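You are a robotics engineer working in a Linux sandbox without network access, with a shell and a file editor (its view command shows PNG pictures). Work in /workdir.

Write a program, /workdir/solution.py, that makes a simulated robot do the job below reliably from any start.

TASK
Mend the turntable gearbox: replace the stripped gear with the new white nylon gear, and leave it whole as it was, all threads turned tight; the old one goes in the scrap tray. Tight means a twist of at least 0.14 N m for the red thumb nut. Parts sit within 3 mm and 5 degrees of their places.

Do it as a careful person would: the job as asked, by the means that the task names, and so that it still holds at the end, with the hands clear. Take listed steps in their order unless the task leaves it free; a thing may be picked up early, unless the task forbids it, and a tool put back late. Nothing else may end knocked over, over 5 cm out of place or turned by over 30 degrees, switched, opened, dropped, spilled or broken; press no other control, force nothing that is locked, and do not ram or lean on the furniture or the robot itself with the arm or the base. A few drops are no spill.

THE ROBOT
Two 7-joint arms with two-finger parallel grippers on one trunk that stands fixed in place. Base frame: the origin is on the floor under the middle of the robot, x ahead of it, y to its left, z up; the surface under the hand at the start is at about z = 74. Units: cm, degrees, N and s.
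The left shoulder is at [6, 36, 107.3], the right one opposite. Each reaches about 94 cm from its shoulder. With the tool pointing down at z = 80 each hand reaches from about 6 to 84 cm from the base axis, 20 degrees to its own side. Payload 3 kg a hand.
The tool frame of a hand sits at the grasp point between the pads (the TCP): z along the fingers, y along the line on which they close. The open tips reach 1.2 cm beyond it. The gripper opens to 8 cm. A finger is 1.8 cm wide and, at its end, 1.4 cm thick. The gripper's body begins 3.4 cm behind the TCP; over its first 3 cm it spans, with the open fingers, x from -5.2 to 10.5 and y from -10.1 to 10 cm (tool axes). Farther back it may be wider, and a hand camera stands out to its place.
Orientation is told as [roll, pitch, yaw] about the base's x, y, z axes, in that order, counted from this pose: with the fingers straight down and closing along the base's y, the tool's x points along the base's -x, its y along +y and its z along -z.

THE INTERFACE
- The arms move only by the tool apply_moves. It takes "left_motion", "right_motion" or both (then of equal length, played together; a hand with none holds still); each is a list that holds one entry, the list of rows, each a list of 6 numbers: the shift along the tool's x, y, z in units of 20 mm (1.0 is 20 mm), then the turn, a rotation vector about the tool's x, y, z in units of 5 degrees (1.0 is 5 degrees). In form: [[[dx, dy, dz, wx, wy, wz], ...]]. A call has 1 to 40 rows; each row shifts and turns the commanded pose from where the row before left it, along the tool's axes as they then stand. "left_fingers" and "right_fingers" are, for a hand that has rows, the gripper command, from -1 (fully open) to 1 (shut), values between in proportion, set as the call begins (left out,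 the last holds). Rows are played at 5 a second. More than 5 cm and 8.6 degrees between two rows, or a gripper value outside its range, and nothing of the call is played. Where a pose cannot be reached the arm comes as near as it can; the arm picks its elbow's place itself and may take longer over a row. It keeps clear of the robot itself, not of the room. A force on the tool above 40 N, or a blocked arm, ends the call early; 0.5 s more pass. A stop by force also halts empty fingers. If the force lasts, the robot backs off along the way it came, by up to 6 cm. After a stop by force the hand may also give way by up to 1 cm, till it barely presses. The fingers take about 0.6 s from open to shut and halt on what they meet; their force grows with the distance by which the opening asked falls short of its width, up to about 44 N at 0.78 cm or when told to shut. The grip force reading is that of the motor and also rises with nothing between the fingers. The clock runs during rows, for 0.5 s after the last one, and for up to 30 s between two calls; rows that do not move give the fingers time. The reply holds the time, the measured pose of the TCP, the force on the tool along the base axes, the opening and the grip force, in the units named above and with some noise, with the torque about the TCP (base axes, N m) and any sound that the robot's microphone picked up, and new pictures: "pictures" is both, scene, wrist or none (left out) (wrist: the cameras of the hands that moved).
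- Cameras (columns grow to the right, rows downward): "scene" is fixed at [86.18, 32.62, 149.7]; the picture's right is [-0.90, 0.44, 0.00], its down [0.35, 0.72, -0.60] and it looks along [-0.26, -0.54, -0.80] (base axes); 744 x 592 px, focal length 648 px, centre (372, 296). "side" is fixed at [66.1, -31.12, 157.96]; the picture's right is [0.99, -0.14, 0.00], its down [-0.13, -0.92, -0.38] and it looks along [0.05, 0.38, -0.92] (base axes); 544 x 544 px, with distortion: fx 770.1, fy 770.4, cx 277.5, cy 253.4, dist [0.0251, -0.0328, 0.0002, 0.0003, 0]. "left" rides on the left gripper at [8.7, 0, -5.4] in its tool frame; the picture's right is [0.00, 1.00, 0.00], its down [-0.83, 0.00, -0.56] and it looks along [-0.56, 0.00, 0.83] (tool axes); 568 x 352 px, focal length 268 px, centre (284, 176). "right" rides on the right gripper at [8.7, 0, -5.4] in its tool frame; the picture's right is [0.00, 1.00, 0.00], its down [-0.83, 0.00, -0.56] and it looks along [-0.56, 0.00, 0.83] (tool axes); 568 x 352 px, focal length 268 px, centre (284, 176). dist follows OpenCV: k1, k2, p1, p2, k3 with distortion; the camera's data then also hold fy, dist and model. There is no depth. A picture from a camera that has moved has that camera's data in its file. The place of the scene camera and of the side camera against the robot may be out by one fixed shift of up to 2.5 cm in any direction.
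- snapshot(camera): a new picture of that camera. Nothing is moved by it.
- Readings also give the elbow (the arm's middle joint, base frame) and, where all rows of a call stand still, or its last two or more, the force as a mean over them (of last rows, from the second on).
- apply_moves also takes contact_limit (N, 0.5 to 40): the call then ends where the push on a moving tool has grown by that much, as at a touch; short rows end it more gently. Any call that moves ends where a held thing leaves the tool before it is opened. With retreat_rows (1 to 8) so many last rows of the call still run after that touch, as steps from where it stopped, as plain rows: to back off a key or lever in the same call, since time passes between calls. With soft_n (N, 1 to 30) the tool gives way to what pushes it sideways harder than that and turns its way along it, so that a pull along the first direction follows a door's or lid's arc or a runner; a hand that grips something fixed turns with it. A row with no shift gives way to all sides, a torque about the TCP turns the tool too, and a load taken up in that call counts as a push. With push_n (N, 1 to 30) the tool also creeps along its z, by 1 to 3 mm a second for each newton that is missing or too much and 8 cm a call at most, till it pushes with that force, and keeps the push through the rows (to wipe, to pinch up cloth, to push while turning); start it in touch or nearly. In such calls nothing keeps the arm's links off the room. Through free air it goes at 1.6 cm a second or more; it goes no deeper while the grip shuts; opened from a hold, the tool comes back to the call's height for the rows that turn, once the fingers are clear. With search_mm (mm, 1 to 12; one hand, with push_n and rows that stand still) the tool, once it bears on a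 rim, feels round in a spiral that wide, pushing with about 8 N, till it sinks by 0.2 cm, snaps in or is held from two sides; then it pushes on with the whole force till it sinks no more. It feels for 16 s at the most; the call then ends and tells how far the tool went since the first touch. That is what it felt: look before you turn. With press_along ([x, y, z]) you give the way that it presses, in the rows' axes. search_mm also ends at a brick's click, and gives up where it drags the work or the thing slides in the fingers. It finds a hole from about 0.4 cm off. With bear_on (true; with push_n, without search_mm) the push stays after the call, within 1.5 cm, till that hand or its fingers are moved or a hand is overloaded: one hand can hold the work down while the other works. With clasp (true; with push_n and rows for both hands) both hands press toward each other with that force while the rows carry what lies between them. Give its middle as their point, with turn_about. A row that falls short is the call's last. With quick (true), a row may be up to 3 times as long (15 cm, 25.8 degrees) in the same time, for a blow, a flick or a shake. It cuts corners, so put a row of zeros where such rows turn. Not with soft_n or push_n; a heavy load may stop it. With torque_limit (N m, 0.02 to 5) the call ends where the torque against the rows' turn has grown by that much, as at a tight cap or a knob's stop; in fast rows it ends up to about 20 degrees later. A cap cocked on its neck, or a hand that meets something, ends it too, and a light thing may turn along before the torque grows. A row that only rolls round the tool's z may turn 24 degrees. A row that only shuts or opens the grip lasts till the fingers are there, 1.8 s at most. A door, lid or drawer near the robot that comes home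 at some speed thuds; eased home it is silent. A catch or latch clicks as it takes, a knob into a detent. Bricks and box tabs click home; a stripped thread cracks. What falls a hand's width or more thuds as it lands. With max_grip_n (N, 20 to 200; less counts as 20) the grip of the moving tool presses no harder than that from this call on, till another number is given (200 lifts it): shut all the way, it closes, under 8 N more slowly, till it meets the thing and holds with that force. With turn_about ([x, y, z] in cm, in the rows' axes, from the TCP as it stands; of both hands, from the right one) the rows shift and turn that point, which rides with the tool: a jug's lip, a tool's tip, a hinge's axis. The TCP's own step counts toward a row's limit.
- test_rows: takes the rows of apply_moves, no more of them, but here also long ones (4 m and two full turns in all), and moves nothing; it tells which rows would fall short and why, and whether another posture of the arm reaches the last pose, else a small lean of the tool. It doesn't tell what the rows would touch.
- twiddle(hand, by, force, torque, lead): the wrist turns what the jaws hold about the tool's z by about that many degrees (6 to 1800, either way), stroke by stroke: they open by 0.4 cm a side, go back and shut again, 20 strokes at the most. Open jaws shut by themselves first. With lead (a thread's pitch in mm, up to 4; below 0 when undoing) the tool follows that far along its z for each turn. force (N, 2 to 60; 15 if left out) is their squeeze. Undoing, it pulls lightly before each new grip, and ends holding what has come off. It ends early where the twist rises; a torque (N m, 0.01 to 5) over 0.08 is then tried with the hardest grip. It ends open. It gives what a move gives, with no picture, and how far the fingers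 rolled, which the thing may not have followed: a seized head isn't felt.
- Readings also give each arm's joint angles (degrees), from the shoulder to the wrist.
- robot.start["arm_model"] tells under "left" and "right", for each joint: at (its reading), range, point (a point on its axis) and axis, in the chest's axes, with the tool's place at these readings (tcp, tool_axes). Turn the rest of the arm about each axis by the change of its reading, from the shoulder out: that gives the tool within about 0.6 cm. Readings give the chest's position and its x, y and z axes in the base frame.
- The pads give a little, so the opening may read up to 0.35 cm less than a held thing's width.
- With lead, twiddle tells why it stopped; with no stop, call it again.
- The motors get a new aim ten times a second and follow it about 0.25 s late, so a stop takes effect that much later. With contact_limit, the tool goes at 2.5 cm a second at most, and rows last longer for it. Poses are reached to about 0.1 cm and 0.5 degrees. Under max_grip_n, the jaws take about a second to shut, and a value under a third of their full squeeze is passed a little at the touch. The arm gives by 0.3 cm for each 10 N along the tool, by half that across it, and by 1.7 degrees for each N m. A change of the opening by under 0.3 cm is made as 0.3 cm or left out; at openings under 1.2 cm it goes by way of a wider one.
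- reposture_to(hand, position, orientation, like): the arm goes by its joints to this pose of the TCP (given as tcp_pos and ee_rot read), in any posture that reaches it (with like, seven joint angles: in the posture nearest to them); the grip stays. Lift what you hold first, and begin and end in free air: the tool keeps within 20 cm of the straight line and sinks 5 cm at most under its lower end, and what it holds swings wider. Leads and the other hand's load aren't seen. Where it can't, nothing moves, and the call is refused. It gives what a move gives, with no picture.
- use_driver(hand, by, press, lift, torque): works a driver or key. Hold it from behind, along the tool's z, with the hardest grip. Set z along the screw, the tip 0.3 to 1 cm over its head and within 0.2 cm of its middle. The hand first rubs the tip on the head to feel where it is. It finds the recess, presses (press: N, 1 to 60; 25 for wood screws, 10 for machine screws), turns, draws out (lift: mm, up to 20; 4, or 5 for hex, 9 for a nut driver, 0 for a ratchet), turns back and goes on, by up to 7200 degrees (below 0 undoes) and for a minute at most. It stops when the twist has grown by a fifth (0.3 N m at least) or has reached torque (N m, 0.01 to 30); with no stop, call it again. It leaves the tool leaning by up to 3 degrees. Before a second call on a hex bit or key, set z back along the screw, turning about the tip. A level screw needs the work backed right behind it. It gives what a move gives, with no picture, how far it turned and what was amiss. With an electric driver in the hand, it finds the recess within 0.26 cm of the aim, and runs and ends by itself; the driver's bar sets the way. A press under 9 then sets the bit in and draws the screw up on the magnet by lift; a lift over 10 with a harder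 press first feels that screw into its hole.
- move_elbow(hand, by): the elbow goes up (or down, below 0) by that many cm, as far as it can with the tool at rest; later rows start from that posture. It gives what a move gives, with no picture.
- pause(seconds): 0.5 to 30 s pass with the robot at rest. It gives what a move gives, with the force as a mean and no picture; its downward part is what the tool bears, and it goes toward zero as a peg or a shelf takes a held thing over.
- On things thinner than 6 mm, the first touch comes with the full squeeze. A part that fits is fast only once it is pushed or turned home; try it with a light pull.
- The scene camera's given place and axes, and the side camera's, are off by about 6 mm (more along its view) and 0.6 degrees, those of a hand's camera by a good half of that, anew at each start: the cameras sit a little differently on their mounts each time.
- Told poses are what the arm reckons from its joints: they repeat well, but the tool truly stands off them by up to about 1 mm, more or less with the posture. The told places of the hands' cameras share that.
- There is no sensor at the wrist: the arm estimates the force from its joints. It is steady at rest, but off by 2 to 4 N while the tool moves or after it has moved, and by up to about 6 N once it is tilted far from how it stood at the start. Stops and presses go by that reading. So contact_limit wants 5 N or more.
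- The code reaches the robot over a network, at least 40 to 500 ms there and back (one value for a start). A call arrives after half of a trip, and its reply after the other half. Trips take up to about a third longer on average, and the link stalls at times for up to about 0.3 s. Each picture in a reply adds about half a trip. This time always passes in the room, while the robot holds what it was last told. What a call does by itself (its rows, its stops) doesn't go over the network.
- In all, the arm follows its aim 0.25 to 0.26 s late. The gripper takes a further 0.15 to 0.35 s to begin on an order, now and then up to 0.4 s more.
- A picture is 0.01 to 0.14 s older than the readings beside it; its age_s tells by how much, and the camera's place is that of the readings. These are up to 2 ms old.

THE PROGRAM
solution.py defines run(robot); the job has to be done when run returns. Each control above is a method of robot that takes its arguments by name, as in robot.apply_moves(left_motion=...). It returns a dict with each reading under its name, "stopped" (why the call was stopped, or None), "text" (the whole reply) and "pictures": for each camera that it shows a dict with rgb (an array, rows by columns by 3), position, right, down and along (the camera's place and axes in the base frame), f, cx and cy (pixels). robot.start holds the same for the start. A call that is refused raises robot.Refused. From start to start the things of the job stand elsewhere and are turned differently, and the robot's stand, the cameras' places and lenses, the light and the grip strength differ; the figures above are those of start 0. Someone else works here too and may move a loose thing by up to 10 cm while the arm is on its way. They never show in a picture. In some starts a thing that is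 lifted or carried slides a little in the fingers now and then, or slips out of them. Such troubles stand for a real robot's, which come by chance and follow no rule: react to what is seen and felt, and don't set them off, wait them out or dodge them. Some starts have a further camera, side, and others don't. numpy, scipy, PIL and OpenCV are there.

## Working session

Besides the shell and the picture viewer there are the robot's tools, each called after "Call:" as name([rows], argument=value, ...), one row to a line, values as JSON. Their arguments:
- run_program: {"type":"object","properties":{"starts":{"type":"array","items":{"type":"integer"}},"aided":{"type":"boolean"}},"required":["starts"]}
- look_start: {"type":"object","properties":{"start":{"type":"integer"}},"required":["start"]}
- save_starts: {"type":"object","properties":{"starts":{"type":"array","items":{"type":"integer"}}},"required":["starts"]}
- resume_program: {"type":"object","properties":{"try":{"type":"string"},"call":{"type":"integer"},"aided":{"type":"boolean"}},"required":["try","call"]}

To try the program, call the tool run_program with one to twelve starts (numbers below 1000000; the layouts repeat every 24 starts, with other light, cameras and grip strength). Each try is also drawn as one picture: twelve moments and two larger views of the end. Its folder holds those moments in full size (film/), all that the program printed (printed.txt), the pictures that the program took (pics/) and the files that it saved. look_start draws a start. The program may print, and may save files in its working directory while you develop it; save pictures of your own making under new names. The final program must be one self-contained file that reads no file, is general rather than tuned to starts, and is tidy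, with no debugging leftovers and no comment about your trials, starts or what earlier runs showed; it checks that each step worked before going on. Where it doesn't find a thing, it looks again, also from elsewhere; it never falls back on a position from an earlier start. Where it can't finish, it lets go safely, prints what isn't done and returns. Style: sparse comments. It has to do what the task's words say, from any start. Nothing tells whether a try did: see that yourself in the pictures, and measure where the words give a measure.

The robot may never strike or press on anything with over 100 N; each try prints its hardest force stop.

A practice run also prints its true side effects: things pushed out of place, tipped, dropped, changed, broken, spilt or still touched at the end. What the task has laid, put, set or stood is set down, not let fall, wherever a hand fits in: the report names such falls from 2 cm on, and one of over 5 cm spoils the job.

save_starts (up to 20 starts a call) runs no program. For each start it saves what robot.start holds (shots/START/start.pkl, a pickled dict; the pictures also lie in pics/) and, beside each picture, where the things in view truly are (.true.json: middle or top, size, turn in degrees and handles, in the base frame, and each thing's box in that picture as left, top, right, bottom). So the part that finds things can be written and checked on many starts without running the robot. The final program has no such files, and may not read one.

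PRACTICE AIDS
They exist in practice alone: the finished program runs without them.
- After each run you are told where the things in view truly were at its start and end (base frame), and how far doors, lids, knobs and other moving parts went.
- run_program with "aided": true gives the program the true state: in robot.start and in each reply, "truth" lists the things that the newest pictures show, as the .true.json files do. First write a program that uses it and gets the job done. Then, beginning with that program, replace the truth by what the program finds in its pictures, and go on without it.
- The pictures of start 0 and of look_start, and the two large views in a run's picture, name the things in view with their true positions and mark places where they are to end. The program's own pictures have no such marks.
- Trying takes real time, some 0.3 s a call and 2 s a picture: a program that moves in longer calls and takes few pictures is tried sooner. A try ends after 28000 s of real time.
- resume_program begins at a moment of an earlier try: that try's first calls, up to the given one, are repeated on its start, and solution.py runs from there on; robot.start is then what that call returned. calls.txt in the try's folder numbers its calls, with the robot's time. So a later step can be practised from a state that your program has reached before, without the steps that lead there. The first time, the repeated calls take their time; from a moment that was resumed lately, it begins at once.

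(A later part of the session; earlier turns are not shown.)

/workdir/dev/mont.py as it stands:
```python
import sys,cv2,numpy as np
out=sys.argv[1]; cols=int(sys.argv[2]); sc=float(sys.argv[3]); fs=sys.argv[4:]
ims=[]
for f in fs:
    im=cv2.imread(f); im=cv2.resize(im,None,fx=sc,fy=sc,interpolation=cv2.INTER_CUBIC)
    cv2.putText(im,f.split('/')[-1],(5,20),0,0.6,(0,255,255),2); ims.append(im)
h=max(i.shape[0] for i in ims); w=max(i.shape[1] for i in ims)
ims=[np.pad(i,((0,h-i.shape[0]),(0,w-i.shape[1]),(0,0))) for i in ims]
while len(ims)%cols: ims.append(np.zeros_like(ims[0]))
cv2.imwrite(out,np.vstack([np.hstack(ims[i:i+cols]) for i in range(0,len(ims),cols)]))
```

```bash
cd /workdir; for R in $(ls -d runs/* | tail -4); do tail -1 $R/printed.txt; done; cut -c1-600 $R/printed.txt
```

```text
30.81481623649597 1798197571.9686456
35.58025312423706 1798197573.0213878
35.59270691871643 1798197572.001304
30.93505883216858 1798197571.998601
 [  9.62  15.21 -12.22] err [ 0.02  0.06 -0.11] [-0.1, 0.1, 0.0] [-1.5  0.7  1.8] [ 0.04 -0.05 -0.03] 3.0
 [0. 0. 0.] err [ 0.01  0.03 -0.09] [0.0, 0.0, 0.0] [-1.6  0.7  2. ] [ 0.02 -0.06 -0.03] 3.9
 [0. 0. 0.] err [ 0.01  0.03 -0.09] [0.0, 0.0, 0.0] [-1.5  0.8  1.9] [ 0.03 -0.04 -0.04] 6.5
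 [0.03 0.   0.  ] err [-0.02  0.03 -0.09] [0.0, 0.0, 0.0] [-1.6  0.7  1.9] [ 0.03 -0.05 -0.03] 7.4
 [0.03 0.   0.  ] err [-0.05  0.03 -0.09] [0.0, 0.0, 0.0] [-1.6  0.8  1.9] [ 0.02 -0.06 -0.03] 8.2
 [0.03 0.   0.  ] err [ 0.    0.06 -0.08] [0.0, 0.0, 0.0] [-2.   0.3  1.2] [ 0.2  -0.07  0.07] 9.1
 [0.03 0.   0.  ] err [-0.04  0.06 -0.09] [0.0, 0.0, 0.0] [-2.   0.5  1.1] [ 0.18 -0.07  0.07] 10.0
 [0.03 0.   0.  ] err [-0.06  0.06 -0.09] [0.0, 0.0, 0.0] [-2.1  0.3  1.3] [ 0.19 -0.07  0.07] 10.8
 [-0.03 -0.   -0.  ] err [-0.04  0.06 -0.09] [0.0, 0.0, 0.0] [-2.   0.4  1.3] [ 0.18 -0.06  0.07] 11.7
 [-0.03 -0.   -0.  ] err [-0.01  0.06 -0.09] [0.0, 0.0, 0.0] [-2.   0.4  1.3] [ 0.18 -0.06  0.07] 12.5
 [-0.03 -0.   -0.  ] err [ 0.02  0.06 -0.09] [0.0, 0.0, 0.0] [-2.   0.4  1.1] [ 0.17 -0.06  0.06] 13.4
 [-0.03 -0.   -0.  ] err [-0.03  0.05 -0.07] [0.0, 0.0, 0.0] [0.1 0.6 0.8] [0.18 0.22 0.  ] 14.2
 [-0.03 -0.   -0.  ] err [ 0.01  0.05 -0.07] [0.0, 0.0, 0.0] [0.  0.7 0.6] [0.18 0.21 0.01] 15.1
 [-0.03 -0.   -0.  ] err [ 0.04  0.05 -0.07] [0.0, 0.0, 0.0] [0.1 0.7 0.7] [0.17 0.22 0.  ] 15.9
 [-0.03 -0.   -0.  ] err [-0.04  0.03 -0.06] [0.0, 0.0, 0.0] [0.2 0.  0.4] [ 0.24  0.09 -0.04] 16.8
 [-0.03 -0.   -0.  ] err [0.02 0.01 0.  ] [0.0, 0.0, 0.0] [0.4 0.1 0.3] [ 0.16  0.1  -0.07] 17.6
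 [0.   0.03 0.  ] err [ 0.02 -0.02  0.  ] [0.0, 0.0, 0.0] [0.3 0.2 0.4] [ 0.15  0.1  -0.07] 18.5
 [0.   0.03 0.  ] err [ 0.    0.08 -0.01] [0.0, 0.0, 0.0] [ 0.4 -1.   0.4] [ 0.31  0.06 -0.05] 19.4
 [0.   0.03 0.  ] err [ 0.    0.04 -0.02] [0.0, 0.0, 0.0] [ 0.5 -1.1  0.3] [ 0.3   0.06 -0.05] 20.2
 [0.   0.03 0.  ] err [ 0.    0.01 -0.01] [0.0, 0.0, 0.0] [ 0.4 -1.   0.3] [ 0.3   0.06 -0.05] 21.1
 [0.   0.03 0.  ] err [ 0.   -0.02 -0.01] [0.0, 0.0, 0.0] [ 0.5 -1.1  0.3] [ 0.31  0.07 -0.06] 21.9
 [-0.   -0.03 -0.  ] err [ 0.    0.01 -0.01] [0.0, 0.0, 0.0] [ 0.4 -1.   0.4] [ 0.3   0.06 -0.05] 22.8
 [-0.   -0.03 -0.  ] err [ 0.    0.04 -0.01] [0.0, 0.0, 0.0] [ 0.5 -1.   0.2] [ 0.3   0.07 -0.04] 23.6
 [-0.   -0.03 -0.  ] err [ 0.    0.07 -0.01] [0.0, 0.0, 0.0] [ 0.5 -1.1  0.4] [ 0.3   0.06 -0.05] 24.5
 [-0.   -0.03 -0.  ] err [ 0.    0.1  -0.01] [0.0, 0.0, 0.0] [ 0.5 -1.   0.3] [ 0.28  0.07 -0.05] 25.4
 [-0.   -0.03 -0.  ] err [0.01 0.   0.  ] [0.0, 0.0, 0.0] [0.  0.4 0.7] [ 0.11 -0.01  0.04] 26.2
 [-0.   -0.03 -0.  ] err [0.01 0.04 0.  ] [0.0, 0.0, 0.0] [0.1 0.4 0.8] [0.11 0.01 0.04] 27.1
 [-0.   -0.03 -0.  ] err [0.   0.07 0.  ] [0.0, 0.0, 0.0] [0.1 0.4 0.7] [0.11 0.01 0.05] 27.9
 [-0.   -0.03 -0.  ] err [0.03 0.01 0.  ] [0.0, 0.0, 0.0] [0.3 1.4 1.1] [-0.1   0.07  0.01] 28.8
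 [ 0.  0. -2.] err [-0.03  0.03 -0.04] [0.0, 0.0, 0.0] [-1.7  0.6  2.3] [ 0.27 -0.09  0.01] 29.8
 [0. 0. 2.] err [-0.02  0.03 -0.04] [0.0, 0.0, 0.0] [-0.2  2.3 -1.2] [-0.06  0.05 -0.02] 30.9
 [ 0.  0. -2.] err [-0.06  0.03 -0.08] [0.0, 0.1, 0.0] [0.5 3.4 1.5] [-0.28  0.2   0.11] 31.9
 [0. 0. 2.] err [-0.06 -0.   -0.05] [0.0, 0.0, 0.0] [ 0.1  0.8 -2.2] [ 0.2   0.03 -0.13] 33.0
 [ 0.  0. -2.] err [-0.04  0.02 -0.06] [0.0, 0.0, 0.0] [0.7 0.3 2.4] [0.34 0.01 0.1 ] 34.1
 [0. 0. 2.] err [-0.08  0.02 -0.06] [0.0, 0.0, 0.0] [-0.9  1.4 -1.6] [-0.12  0.   -0.29] 35.1
slow [ 0.  0. -2.] err [ 0.    0.06 -0.06] [0.0, 0.0, 0.0] [-0.2  2.7  2.6] [-0.19  0.15  0.2 ] 37.8
slow [0. 0. 2.] err [ 0.    0.08 -0.02] [0.0, 0.0, 0.0] [-1.2  1.4 -1.2] [-0.08 -0.01 -0.16] 40.4
slow [ 0.  0. -2.] err [-0.03  0.03 -0.06] [0.0, 0.0, 0.0] [-1.3  1.3  3. ] [ 0.09 -0.17  0.18] 43.1
slow [0. 0. 2.] err [-0.04  0.07 -0.03] [0.0, 0.0, 0.0] [ 0.3 -0.1 -1. ] [ 0.11  0.02 -0.06] 45.7
 [2. 0. 0.] err [0.01 0.01 0.03] [0.0, 0.1, 0.0] [-1.4  1.7  0. ] [-0.15 -0.3   0.19] 46.8
 [-2.  0.  0.] err [-0.05  0.02 -0.04] [0.0, -0.1, 0.0] [0.7 0.2 0.1] [0.18 0.01 0.14] 47.8
 [2. 0. 0.] err [-0.03 -0.05 -0.03] [0.0, 0.1, 0.0] [-2.4  2.   0.6] [-0.19 -0.13  0.26] 48.9
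 [-2.  0.  0.] err [-0.04  0.04 -0.05] [0.0, 0.0, 0.0] [0.5 1.3 1.3] [0.   0.12 0.14] 50.0
 [0. 2. 0.] err [-0.03 -0.    0.  ] [0.0, 0.0, 0.0] [ 1.4 -0.4 -0.2] [0.1  0.11 0.04] 51.6
 [ 0. -2.  0.] err [-0.02  0.02 -0.03] [0.0, 0.0, 0.0] [-0.1  2.7  0.4] [-0.16  0.04 -0.04] 53.3
 [0. 2. 0.] err [0.   0.03 0.  ] [0.0, 0.0, 0.0] [-0.1 -1.1  1.3] [0.26 0.09 0.17] 54.9
 [ 0. -2.  0.] err [-0.04  0.06 -0.04] [0.0, 0.0, 0.0] [-0.1  1.6  0. ] [-0.13  0.18  0.03] 56.6
{'stopped': None, 'text': 'right hand would fall short: row 1 (row 1: the arm is stretched; short by 6.1 cm and 0.0 degrees; no clear posture reaches the last pose from here)', 'right hand would fall short': 'row 1 (row 1: the arm is stretched; short by 6.1 cm and 0.0 degrees; no clear posture reaches the last pose from here)', 'pictures': {}}
30.93505883216858 1798197571.998601
```

```bash
cd /workdir; cat > dev/base.py <<'E'
import numpy as np, cv2, pickle, time
from scipy.spatial.transform import Rotation as Rot
np.set_printoptions(precision=3, suppress=True, linewidth=200)

DOWN = np.diag([-1.0, 1.0, -1.0])

def ori(yaw=0.0, pitch=0.0, roll=0.0):
    return Rot.from_euler('xyz', [roll, pitch, yaw], degrees=True).as_matrix() @ DOWN

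def wrap(a, mid=0.0):
    return (a - mid + 180.0) % 360.0 - 180.0 + mid

class Hand:
    def __init__(s, robot, name):
        s.robot, s.name = robot, name
        s.side = 1 if name == 'left' else -1
        s.read(robot.start)
        s.sync()
    def read(s, rep):
        n = s.name
        s.rep = rep
        s.p = np.array(rep[n + '_tcp_pos'], float)
        roll, pitch, yaw = rep[n + '_ee_rot']
        s.q = np.array(rep[n + '_joint angles'], float)
        s.a = np.array([wrap(yaw, s.side * (s.q[6] - 25.0)), pitch, roll])
        s.R = ori(*s.a)
        s.w = rep[n + '_grip_width']
        s.F = np.array(rep[n + '_force'], float)
        s.T = np.array(rep[n + '_torque'], float)
        return rep
    def sync(s):
        s.cp, s.ca = s.p.copy(), s.a.copy()
    def show(s, tag=''):
        r = s.rep
        print(tag, s.name[0], 't', r['time_s'], 'p', s.p, 'a', s.a, 'F', s.F, 'T', s.T, 'w', s.w, 'gf', r[s.name + '_grasp_force'], 'q', s.q, r['stopped'] or '', [r[k] for k in r if 'sound' in k or 'hear' in k], flush=True)
    def path(s, poses, width=None, **kw):
        rows, p, R = [], s.cp, ori(*s.ca)
        for p1, a1 in poses:
            R1 = ori(*a1)
            rv = Rot.from_matrix(R.T @ R1).as_rotvec(degrees=True)
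            rows.append([float(v) for v in (*(R.T @ (p1 - p) / 2.0), *(rv / 5.0))])
            p, R = p1, R1
        for i in range(0, len(rows), 40):
            args = {s.name + '_motion': [rows[i:i + 40]]}
            if width is not None:
                args[s.name + '_fingers'] = float(1 - width / 4.0)
            rep = s.read(s.robot.apply_moves(**args, **kw))
            if rep['stopped'] or 'push_n' in kw:
                s.sync()
                return rep
        s.cp, s.ca = np.array(poses[-1][0], float), np.array(poses[-1][1], float)
        return rep
    def line(s, p0, a0, p1, a1, step, turn):
        n = int(max(1, np.ceil(np.linalg.norm(p1 - p0) / step - 1e-6), np.ceil(np.abs(a1 - a0).sum() / turn - 1e-6)))
        return [(p0 + (p1 - p0) * k / n, a0 + (a1 - a0) * k / n) for k in range(1, n + 1)]
    def go(s, p=None, yaw=None, pitch=0.0, step=2.5, turn=8.0, **kw):
        p = s.cp if p is None else np.array(p, float)
        a = np.array([s.ca[0] if yaw is None else yaw, pitch, 0.0])
        return s.path(s.line(s.cp, s.ca, p, a, step, turn), **kw)
    def z(s, z, **kw):
        return s.go([*s.cp[:2], z], **kw)
    def settle(s, p, yaw=None, tol=0.025, tries=6):
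        p = np.array(p, float)
        yaw = s.ca[0] if yaw is None else yaw
        a = np.array([yaw, 0, 0.0])
        s.go(p, yaw, step=1.0)
        for i in range(tries):
            if np.linalg.norm((s.p - p)[:2]) < tol and abs(s.p[2] - p[2]) < 0.06 and np.abs(s.a - a).max() < 0.35:
                break
            s.cp += 0.6 * (s.p - s.cp); s.ca += 0.6 * (s.a - s.ca)
            s.path([(p + [0, 0, 0.25], a), (p + [0, 0, 0.1], a), (p, a)])
        return i
    def grip(s, width, n=1, **kw):
        return s.path([(s.cp, s.ca)] * n, width=width, **kw)
    def twiddle(s, **kw):
        rep = s.read(s.robot.twiddle(hand=s.name, **kw))
        s.sync()
        return rep
    def snap(s, tag=None):
        rep = s.robot.snapshot(camera=s.name)
        pic = rep['pictures'][s.name]
        s.truth = rep
        if tag:
            pickle.dump((pic, s.p, s.R, rep.get('truth'), s.w), open(tag + '.pkl', 'wb'))
            cv2.imwrite(tag + '.png', pic['rgb'][:, :, ::-1])
        return pic

def truth(rep, name):
    return [x for x in rep['truth'] if x['name'] == name and 'centre' in x]
def tr(rep, *names):
    for n in names:
        print('   T', n, [(x['centre'], x['yaw'], x['tilt']) for x in truth(rep, n)])
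E
cat > dev/e5.py <<'E'
def run(robot):
    t0 = time.time()
    L, H = Hand(robot, 'left'), Hand(robot, 'right')
    def T(*n):
        r = robot.snapshot(camera='scene'); tr(r, *n); return r
    r = robot.start
    nuts = sorted([np.array(x['centre']) for x in truth(r, 'red thumb nut')], key=lambda v: v[0])
    for k, nut in enumerate(nuts):
        y0 = -40
        H.go([*nut[:2], 86], y0, width=3.6)
        print(H.settle([*nut[:2], 81.6])); H.show()
        H.grip(0, max_grip_n=25); H.show('grip'); 
        z = 81.6
        for i in range(9):
            H.grip(0, max_grip_n=25)
            z += 0.0667
            H.go([*nut[:2], z], y0 + 240, turn=20) if False else H.path([(H.cp, H.ca + [20 * j, 0, 0]) for j in range(1, 13)])
            H.grip(3.2)
            H.path([(H.cp, H.ca - [20 * j, 0, 0]) for j in range(1, 13)] + [(np.array([*nut[:2], z]), np.array([y0, 0, 0.]))]); H.show('back')
        T('gearbox case', 'red thumb nut'); print('real', time.time() - t0)
        rep = H.twiddle(by=-720, force=20, lead=-1.0); H.show('tw'); print(rep['fingers rolled'])
        T('gearbox case', 'red thumb nut'); print('real', time.time() - t0)
        H.z(86, step=0.5); H.snap('n%d' % k)
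        spot = np.array([58.0 + 5 * k, -16.0])
        H.go([*spot, 86], 0); H.show(); H.snap('m%d' % k)
        H.z(76.3)
        H.z(75.0, step=0.1, contact_limit=5); H.show('set')
        H.grip(4); H.snap('s%d' % k); H.z(86)
        r = T('gearbox case', 'red thumb nut')
    c = np.array(truth(r, 'gearbox cover')[0]['centre'])
    yaw = truth(r, 'gearbox cover')[0]['yaw']
    H.go([*c[:2], 85], yaw, width=6); H.snap('d0')
    H.settle([*c[:2], 80.2]); H.snap('d1')
    H.grip(0, n=3, max_grip_n=30); H.show('gripped')
    H.z(82.2, step=0.1); H.show('lifted'); H.snap('d2'); T('gearbox case', 'gearbox cover')
    H.z(85, step=0.5); H.show('lifted'); H.snap('d3')
    H.go([52, -30, 95]); H.show(); H.snap('d4'); T('gearbox case', 'gearbox cover')
    L.go([c[0], c[1], 88], yaw); L.snap('g0')
    L.go([c[0] + 4, c[1] - 1, 83], yaw); L.snap('g1')
    L.go([c[0], c[1], 83], yaw); L.snap('g2')
    L.go([c[0], c[1], 82.3], yaw - 90); L.show(); L.snap('g3')
    L.go([c[0], c[1], 82.3], yaw + 90); L.show(); L.snap('g4')
    L.go([c[0], c[1], 82.3], yaw)
    print('real', time.time() - t0)
E
cat dev/base.py dev/e5.py > solution.py
```

```text
(no output)
```

Call:
run_program(starts=[1], aided=true)

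```text
start 1: the program ran to its end; ended at 271 s after 137 calls; force stops 0; side effects: drive cover is still touched; picture: runs/007_start1/film.png
truly, at the start (base frame, cm): gearbox case middle [66.6, -4.0, 77.4], turned -15.0 degrees; brass gear middle [63.2, -5.0, 78.4], turned -15.0 degrees; white nylon gear middle [78.6, 9.5, 75.0], turned 0.0 degrees; black gear middle [69.7, -6.7, 78.4], turned -15.0 degrees; gearbox cover middle [66.1, -5.8, 79.8], turned -15.0 degrees; red thumb nut middle [59.2, -3.9, 80.9], turned -15.0 degrees; red thumb nut middle [73.1, -7.6, 80.9], turned -15.0 degrees; stripped gear middle [66.4, -5.8, 78.4], turned -15.0 degrees; scrap tray top [71.9, -18.5, 74.4], turned -88.0 degrees; blue t-shirt middle [74.5, 28.4, 76.6], its own corners (two of the hem, then the upper outer ends) [[65.7, 33.1, 74.2], [77.3, 21.3, 74.2], [79.2, 23.5, 75.6], [72.3, 35.8, 74.1]], the middle of its top edge [85.2, 22.0, 74.8], 20% lying open; scrap tray middle [71.9, -18.5, 75.4], turned -88.0 degrees; orange t-shirt middle [76.5, -36.5, 76.6], its own corners (two of the hem, then the upper outer ends) [[77.9, -26.6, 74.2], [70.8, -41.6, 74.2], [73.5, -42.6, 75.6], [82.7, -31.9, 74.1]], the middle of its top edge [74.1, -48.8, 74.8], 20% lying open
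truly, at the end (base frame, cm): gearbox case middle [66.6, -3.9, 77.4], turned -15.0 degrees; brass gear middle [63.2, -4.9, 78.4], turned -15.0 degrees; white nylon gear middle [78.6, 9.5, 75.0], turned 0.0 degrees; black gear middle [69.7, -6.6, 78.4], turned -15.0 degrees; gearbox cover middle [52.0, -29.9, 94.6], turned -15.0 degrees; red thumb nut middle [58.0, -16.0, 74.8], turned 28.0 degrees; red thumb nut middle [63.1, -15.8, 74.8], turned 24.0 degrees; stripped gear middle [66.4, -5.7, 78.4], turned -15.0 degrees; scrap tray top [71.9, -18.5, 74.4], turned -88.0 degrees; scrap tray middle [71.9, -18.5, 75.4], turned -88.0 degrees; rack jaw middle [88.5, 7.5, 76.5], turned 165.0 degrees; orange t-shirt middle [76.5, -36.5, 76.6], its own corners (two of the hem, then the upper outer ends) [[77.9, -26.6, 74.2], [70.8, -41.6, 74.2], [73.5, -42.6, 75.6], [82.7, -31.9, 74.1]], the middle of its top edge [74.1, -48.8, 74.8], 20% lying open; blue t-shirt middle [74.5, 28.4, 76.6], its own corners (two of the hem, then the upper outer ends) [[65.7, 33.1, 74.2], [77.3, 21.3, 74.2], [79.2, 23.5, 75.6], [72.3, 35.8, 74.1]], the middle of its top edge [85.2, 22.0, 74.8], 20% lying open
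6 82.18] a [-40.2   0.   -0.1] F [-0.8  2.  -0.4] T [-0.07 -0.03  0.01] w 3.2 gf 0.0 q [ 14.6  50.3  10.9  80.5 -10.9  50.3  68.8]  []
   T gearbox case [([66.6, -3.9, 77.4], -15.0, 0)]
   T red thumb nut [([58.0, -16.0, 74.8], 28.0, 0), ([73.1, -7.5, 81.5], -16.0, 0)]
real 232.94127798080444
tw r t 219.4 p [73.03 -7.6  82.73] a [240.2   0.    0. ] F [-0.5  1.2 -1.1] T [-0.07  0.02 -0.05] w 2.11 gf 20.0 q [ -11.3   63.1   49.7   77.9  -50.4   62.  -193.9] it has come off its thread and is still held []
-280.0
   T gearbox case [([66.6, -3.9, 77.4], -15.0, 0)]
   T red thumb nut [([58.0, -16.0, 74.8], 28.0, 0), ([73.1, -7.5, 82.1], -96.0, 0)]
real 246.30367875099182
 r t 228.5 p [ 63.06 -15.96  86.03] a [0.3 0.  0. ] F [ 0.8  0.4 -0.9] T [0.07 0.21 0.15] w 2.11 gf 23.7 q [  3.5  27.6  16.2 115.2 -11.9  38.7  27. ]  []
set r t 231.9 p [ 63.08 -15.9   76.28] a [ 0.5 -0.3  0.7] F [ 0.9 -0.4  1.7] T [ 0.25  0.11 -0.01] w 2.11 gf 23.5 q [  6.1  39.5  12.5 113.  -15.5  28.5  28.9] stopped in row 6 (right hand): the force on the tool changed by as much as was asked; the commanded pose now lies on the row's line, as far along as the tool got []
   T gearbox case [([66.6, -3.9, 77.4], -15.0, 0)]
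   T red thumb nut [([58.0, -16.0, 74.8], 28.0, 0), ([63.1, -15.8, 74.8], 24.0, 0)]
gripped r t 242.8 p [66.11 -5.74 80.2 ] a [-15.    0.   -0.3] F [-0.6  0.5 -0.4] T [0.05 0.   0.11] w 4.37 gf 27.5 q [ 16.9  43.4  10.9  96.9 -11.8  41.1  48.9]  []
lifted r t 247.4 p [66.1  -5.75 82.15] a [-15.    0.   -0.3] F [-0.4  0.3 -2.3] T [-0.02 -0.08 -0.05] w 4.37 gf 27.6 q [ 16.7  41.2  11.3  97.4 -11.3  42.7  48.6]  []
   T gearbox case [([66.6, -3.9, 77.4], -15.0, 0)]
   T gearbox cover [([66.2, -5.6, 81.8], -15.0, 1)]
lifted r t 249.6 p [66.12 -5.69 85.03] a [-15.    0.   -0.3] F [ 1.5 -0.3 -1.7] T [ 0.07  0.19 -0.12] w 4.37 gf 27.9 q [ 16.4  38.2  11.8  97.8 -10.5  45.4  48.1]  []
 r t 252.7 p [ 51.92 -29.96  94.96] a [-15.1  -0.1  -0.1] F [ 1.8  2.1 -2. ] T [-0.05  0.14  0.09] w 4.37 gf 27.6 q [ -0.9  -3.8   8.5 143.    0.7  40.7  22.1]  []
   T gearbox case [([66.6, -3.9, 77.4], -15.0, 0)]
   T gearbox cover [([52.0, -29.9, 94.6], -15.0, 1)]
 l t 262.6 p [66.12 -5.66 82.23] a [-105.1    0.2    0.1] F [-1.  -0.5  0.9] T [-0.13  0.07  0.02] w 8.0 gf 0.1 q [ 15.6  53.9  25.8  78.7 -26.3  53.4 -57.2]  []
 l t 268.0 p [66.15 -5.71 82.33] a [75.4  0.1  0.1] F [ 0.  -0.2  0.1] T [-0.15  0.36 -0.05] w 8.0 gf 0.1 q [ 38.6  50.4  -5.1  79.3   5.3  50.6 107.3]  []
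real 302.9950692653656
```

```bash
cd /workdir; R=$(ls -d runs/* | tail -1); cut -c1-210 $R/printed.txt | head -38;  python3 dev/mont.py v/m.png 2 1.7 $R/s0.png $R/d0.png $R/d1.png $R/d2.png $R/d3.png $R/d4.png;  python3 dev/mont.py v/m2.png 2 1.7 $R/g?.png $R/m0.png
```

```text
5
 r t 12.0 p [59.23 -3.91 81.59] a [-40.2   0.2   0. ] F [ 0.  -1.1 -0.6] T [ 0.12 -0.01 -0.07] w 3.63 gf 0.1 q [ 21.   34.5  10.3 110.7  -9.6  35.7  77.5]  []
grip r t 13.8 p [59.17 -3.97 81.57] a [-39.7   0.2   0.2] F [-1.8 -1.9  0.4] T [ 0.03  0.11 -0.06] w 2.11 gf 22.9 q [ 20.8  34.4  10.4 111.   -9.7  35.4  77.1]  []
back r t 22.4 p [59.16 -3.93 81.64] a [-40.    0.1   0.3] F [-0.5  0.5 -1.6] T [0.04 0.01 0.02] w 3.2 gf 0.0 q [ 21.9  34.1   9.3 111.2  -8.8  35.2  76.8]  []
back r t 32.1 p [59.14 -3.87 81.73] a [-40.1  -0.2   0.4] F [ 1.4 -1.1 -1.6] T [0.07 0.18 0.04] w 3.16 gf 0.0 q [ 22.9  33.9   8.3 111.3  -8.3  34.9  76.7]  []
back r t 40.7 p [59.18 -3.93 81.85] a [-40.    0.1   0.3] F [-0.1  2.3 -0.1] T [-0.33  0.09  0.01] w 3.2 gf 0.0 q [ 21.2  34.   10.  111.1  -9.3  35.4  77.1]  []
back r t 50.1 p [59.16 -3.9  81.83] a [-39.9   0.    0.3] F [-0.9 -1.  -1.2] T [ 0.19  0.03 -0.06] w 3.2 gf 0.0 q [ 22.2  33.9   9.  111.1  -8.6  35.3  76.7]  []
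back r t 58.7 p [59.16 -3.98 82.  ] a [-40.2   0.    0.2] F [-0.4  0.4 -1. ] T [ 0.06 -0.1  -0.01] w 3.16 gf 0.1 q [ 22.4  33.7   8.8 111.2  -8.2  35.5  76.6]  []
back r t 67.8 p [59.18 -3.9  82.01] a [-39.9   0.    0.2] F [-0.2 -0.2 -1.4] T [0.11 0.08 0.04] w 3.2 gf 0.0 q [ 23.2  33.6   8.  111.1  -7.6  35.5  76. ]  []
back r t 77.5 p [59.2  -3.87 82.07] a [-40.1  -0.3   0.1] F [ 0.3 -0.5 -1.8] T [0.1  0.11 0.03] w 3.2 gf 0.1 q [ 24.2  33.5   7.1 111.1  -7.1  35.5  76. ]  []
back r t 86.3 p [59.18 -3.88 82.19] a [-39.9   0.    0.3] F [-0.7  0.3  0.7] T [ 0.08 -0.18 -0.03] w 3.16 gf 0.1 q [ 22.7  33.4   8.5 111.3  -7.8  35.5  76.1]  []
back r t 95.3 p [59.19 -3.89 82.19] a [-40.1   0.1   0.3] F [-1.3 -0.6 -0.1] T [ 0.18 -0.07  0.08] w 3.2 gf 0.1 q [ 22.2  33.5   9.  111.2  -8.1  35.7  76.5]  []
   T gearbox case [([66.6, -4.0, 77.4], -15.0, 0)]
   T red thumb nut [([59.2, -3.8, 81.5], -14.0, 0), ([73.0, -7.6, 80.9], -15.0, 0)]
real 103.40174674987793
tw r t 106.1 p [59.08 -3.98 82.83] a [260.1   0.3   0.2] F [ 1.   0.6 -1.9] T [0.   0.04 0.03] w 2.11 gf 19.4 q [ -19.7   51.9   55.9  107.9  -55.4   52.1 -196.1] it has come off its thread and is still held []
-300.0
   T gearbox case [([66.6, -4.0, 77.4], -15.0, 0)]
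   T red thumb nut [([59.1, -3.8, 82.2], -71.0, 0), ([73.0, -7.6, 80.9], -15.0, 0)]
real 117.08230948448181
 r t 115.6 p [ 58.04 -16.04  85.95] a [0.3 0.1 0.1] F [-2.8  0.7 -0.2] T [ 0.05 -0.22  0.02] w 2.07 gf 23.3 q [  3.5  21.4  17.  125.6 -10.7  34.3  28. ]  []
set r t 119.6 p [ 58.05 -16.08  75.85] a [-0.1  0.   0.5] F [ 0.2  0.2 -1.7] T [-0.02  0.12 -0.02] w 2.07 gf 23.6 q [  6.1  35.2  13.  122.9 -17.8  23.5  33.3] stopped in row 9 (right hand): the force on the to
   T gearbox case [([66.6, -4.0, 77.4], -15.0, 0)]
   T red thumb nut [([58.0, -16.0, 74.8], 28.0, 0), ([73.0, -7.6, 80.9], -15.0, 0)]
1
 r t 127.5 p [73.09 -7.58 81.55] a [-39.9   0.   -0.3] F [ 1.7  0.  -0.8] T [ 0.07  0.24 -0.03] w 3.59 gf 0.1 q [17.2 50.8  7.5 80.  -7.8 49.9 67. ]  []
grip r t 129.1 p [73.06 -7.62 81.52] a [-39.9   0.   -0.2] F [-1.7 -2.7 -0.6] T [ 0.15  0.26 -0.06] w 2.11 gf 22.4 q [17.2 50.8  7.5 80.2 -7.8 49.8 66.9]  []
back r t 137.7 p [73.06 -7.55 81.57] a [-40.2   0.2   0. ] F [-0.1  0.8 -1. ] T [-0.05  0.04  0.04] w 3.2 gf 0.0 q [17.1 50.7  7.6 80.3 -7.5 49.6 67.1]  []
back r t 146.9 p [73.09 -7.55 81.66] a [-40.1   0.   -0.1] F [ 0.4 -0.3 -0.8] T [ 0.18  0.09 -0.11] w 3.16 gf 0.1 q [15.9 50.8  9.2 80.3 -9.3 49.8 67.9]  []
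back r t 155.9 p [73.07 -7.58 81.78] a [-40.1   0.   -0.3] F [ 0.6 -0.3 -0.3] T [0.14 0.1  0.1 ] w 3.2 gf 0.1 q [15.7 50.7  9.5 80.2 -9.8 50.2 68.2]  []
back r t 164.5 p [73.12 -7.59 81.84] a [-40.    0.1   0. ] F [ 1.3  0.7 -1.7] T [0.07 0.17 0.03] w 3.2 gf 0.0 q [15.6 50.6  9.5 80.3 -9.5 49.9 67.8]  []
back r t 173.3 p [73.09 -7.58 81.84] a [-39.9   0.1   0. ] F [-0.3  0.8 -0.6] T [ 0.   -0.02  0.07] w 3.16 gf 0.1 q [15.6 50.6  9.5 80.4 -9.5 49.9 67.8]  []
back r t 182.3 p [73.12 -7.58 81.95] a [-39.9   0.   -0.1] F [ 1.3  1.6 -2.8] T [-0.12  0.07  0.03] w 3.2 gf 0.1 q [16.  50.5  9.1 80.2 -9.2 50.1 67.7]  []
back r t 191.3 p [73.07 -7.63 82.01] a [-40.1   0.1  -0.2] F [ 1.7  1.3 -0.9] T [-0.02  0.29  0.09] w 3.2 gf 0.0 q [15.9 50.4  9.2 80.2 -9.3 50.3 67.9]  []
back r t 200.0 p [73.09 -7.53 82.08] a [-40.2  -0.2  -0.2] F [ 0.5  0.3 -1.4] T [ 0.04  0.01 -0.08] w 3.2 gf 0.0 q [ 14.8  50.6  10.8  80.1 -11.1  50.4  69.1]  []
back r t 209.0 p [73.03 -7.56 82.18] a [-40.2   0.   -0.1] F [-0.8  2.  -0.4] T [-0.07 -0.03  0.01] w 3.2 gf 0.0 q [ 14.6  50.3  10.9  80.5 -10.9  50.3  68.8]  []
   T gearbox case [([66.6, -3.9, 77.4], -15.0, 0)]
   T red thumb nut [([58.0, -16.0, 74.8], 28.0, 0), ([73.1, -7.5, 81.5], -16.0, 0)]
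```

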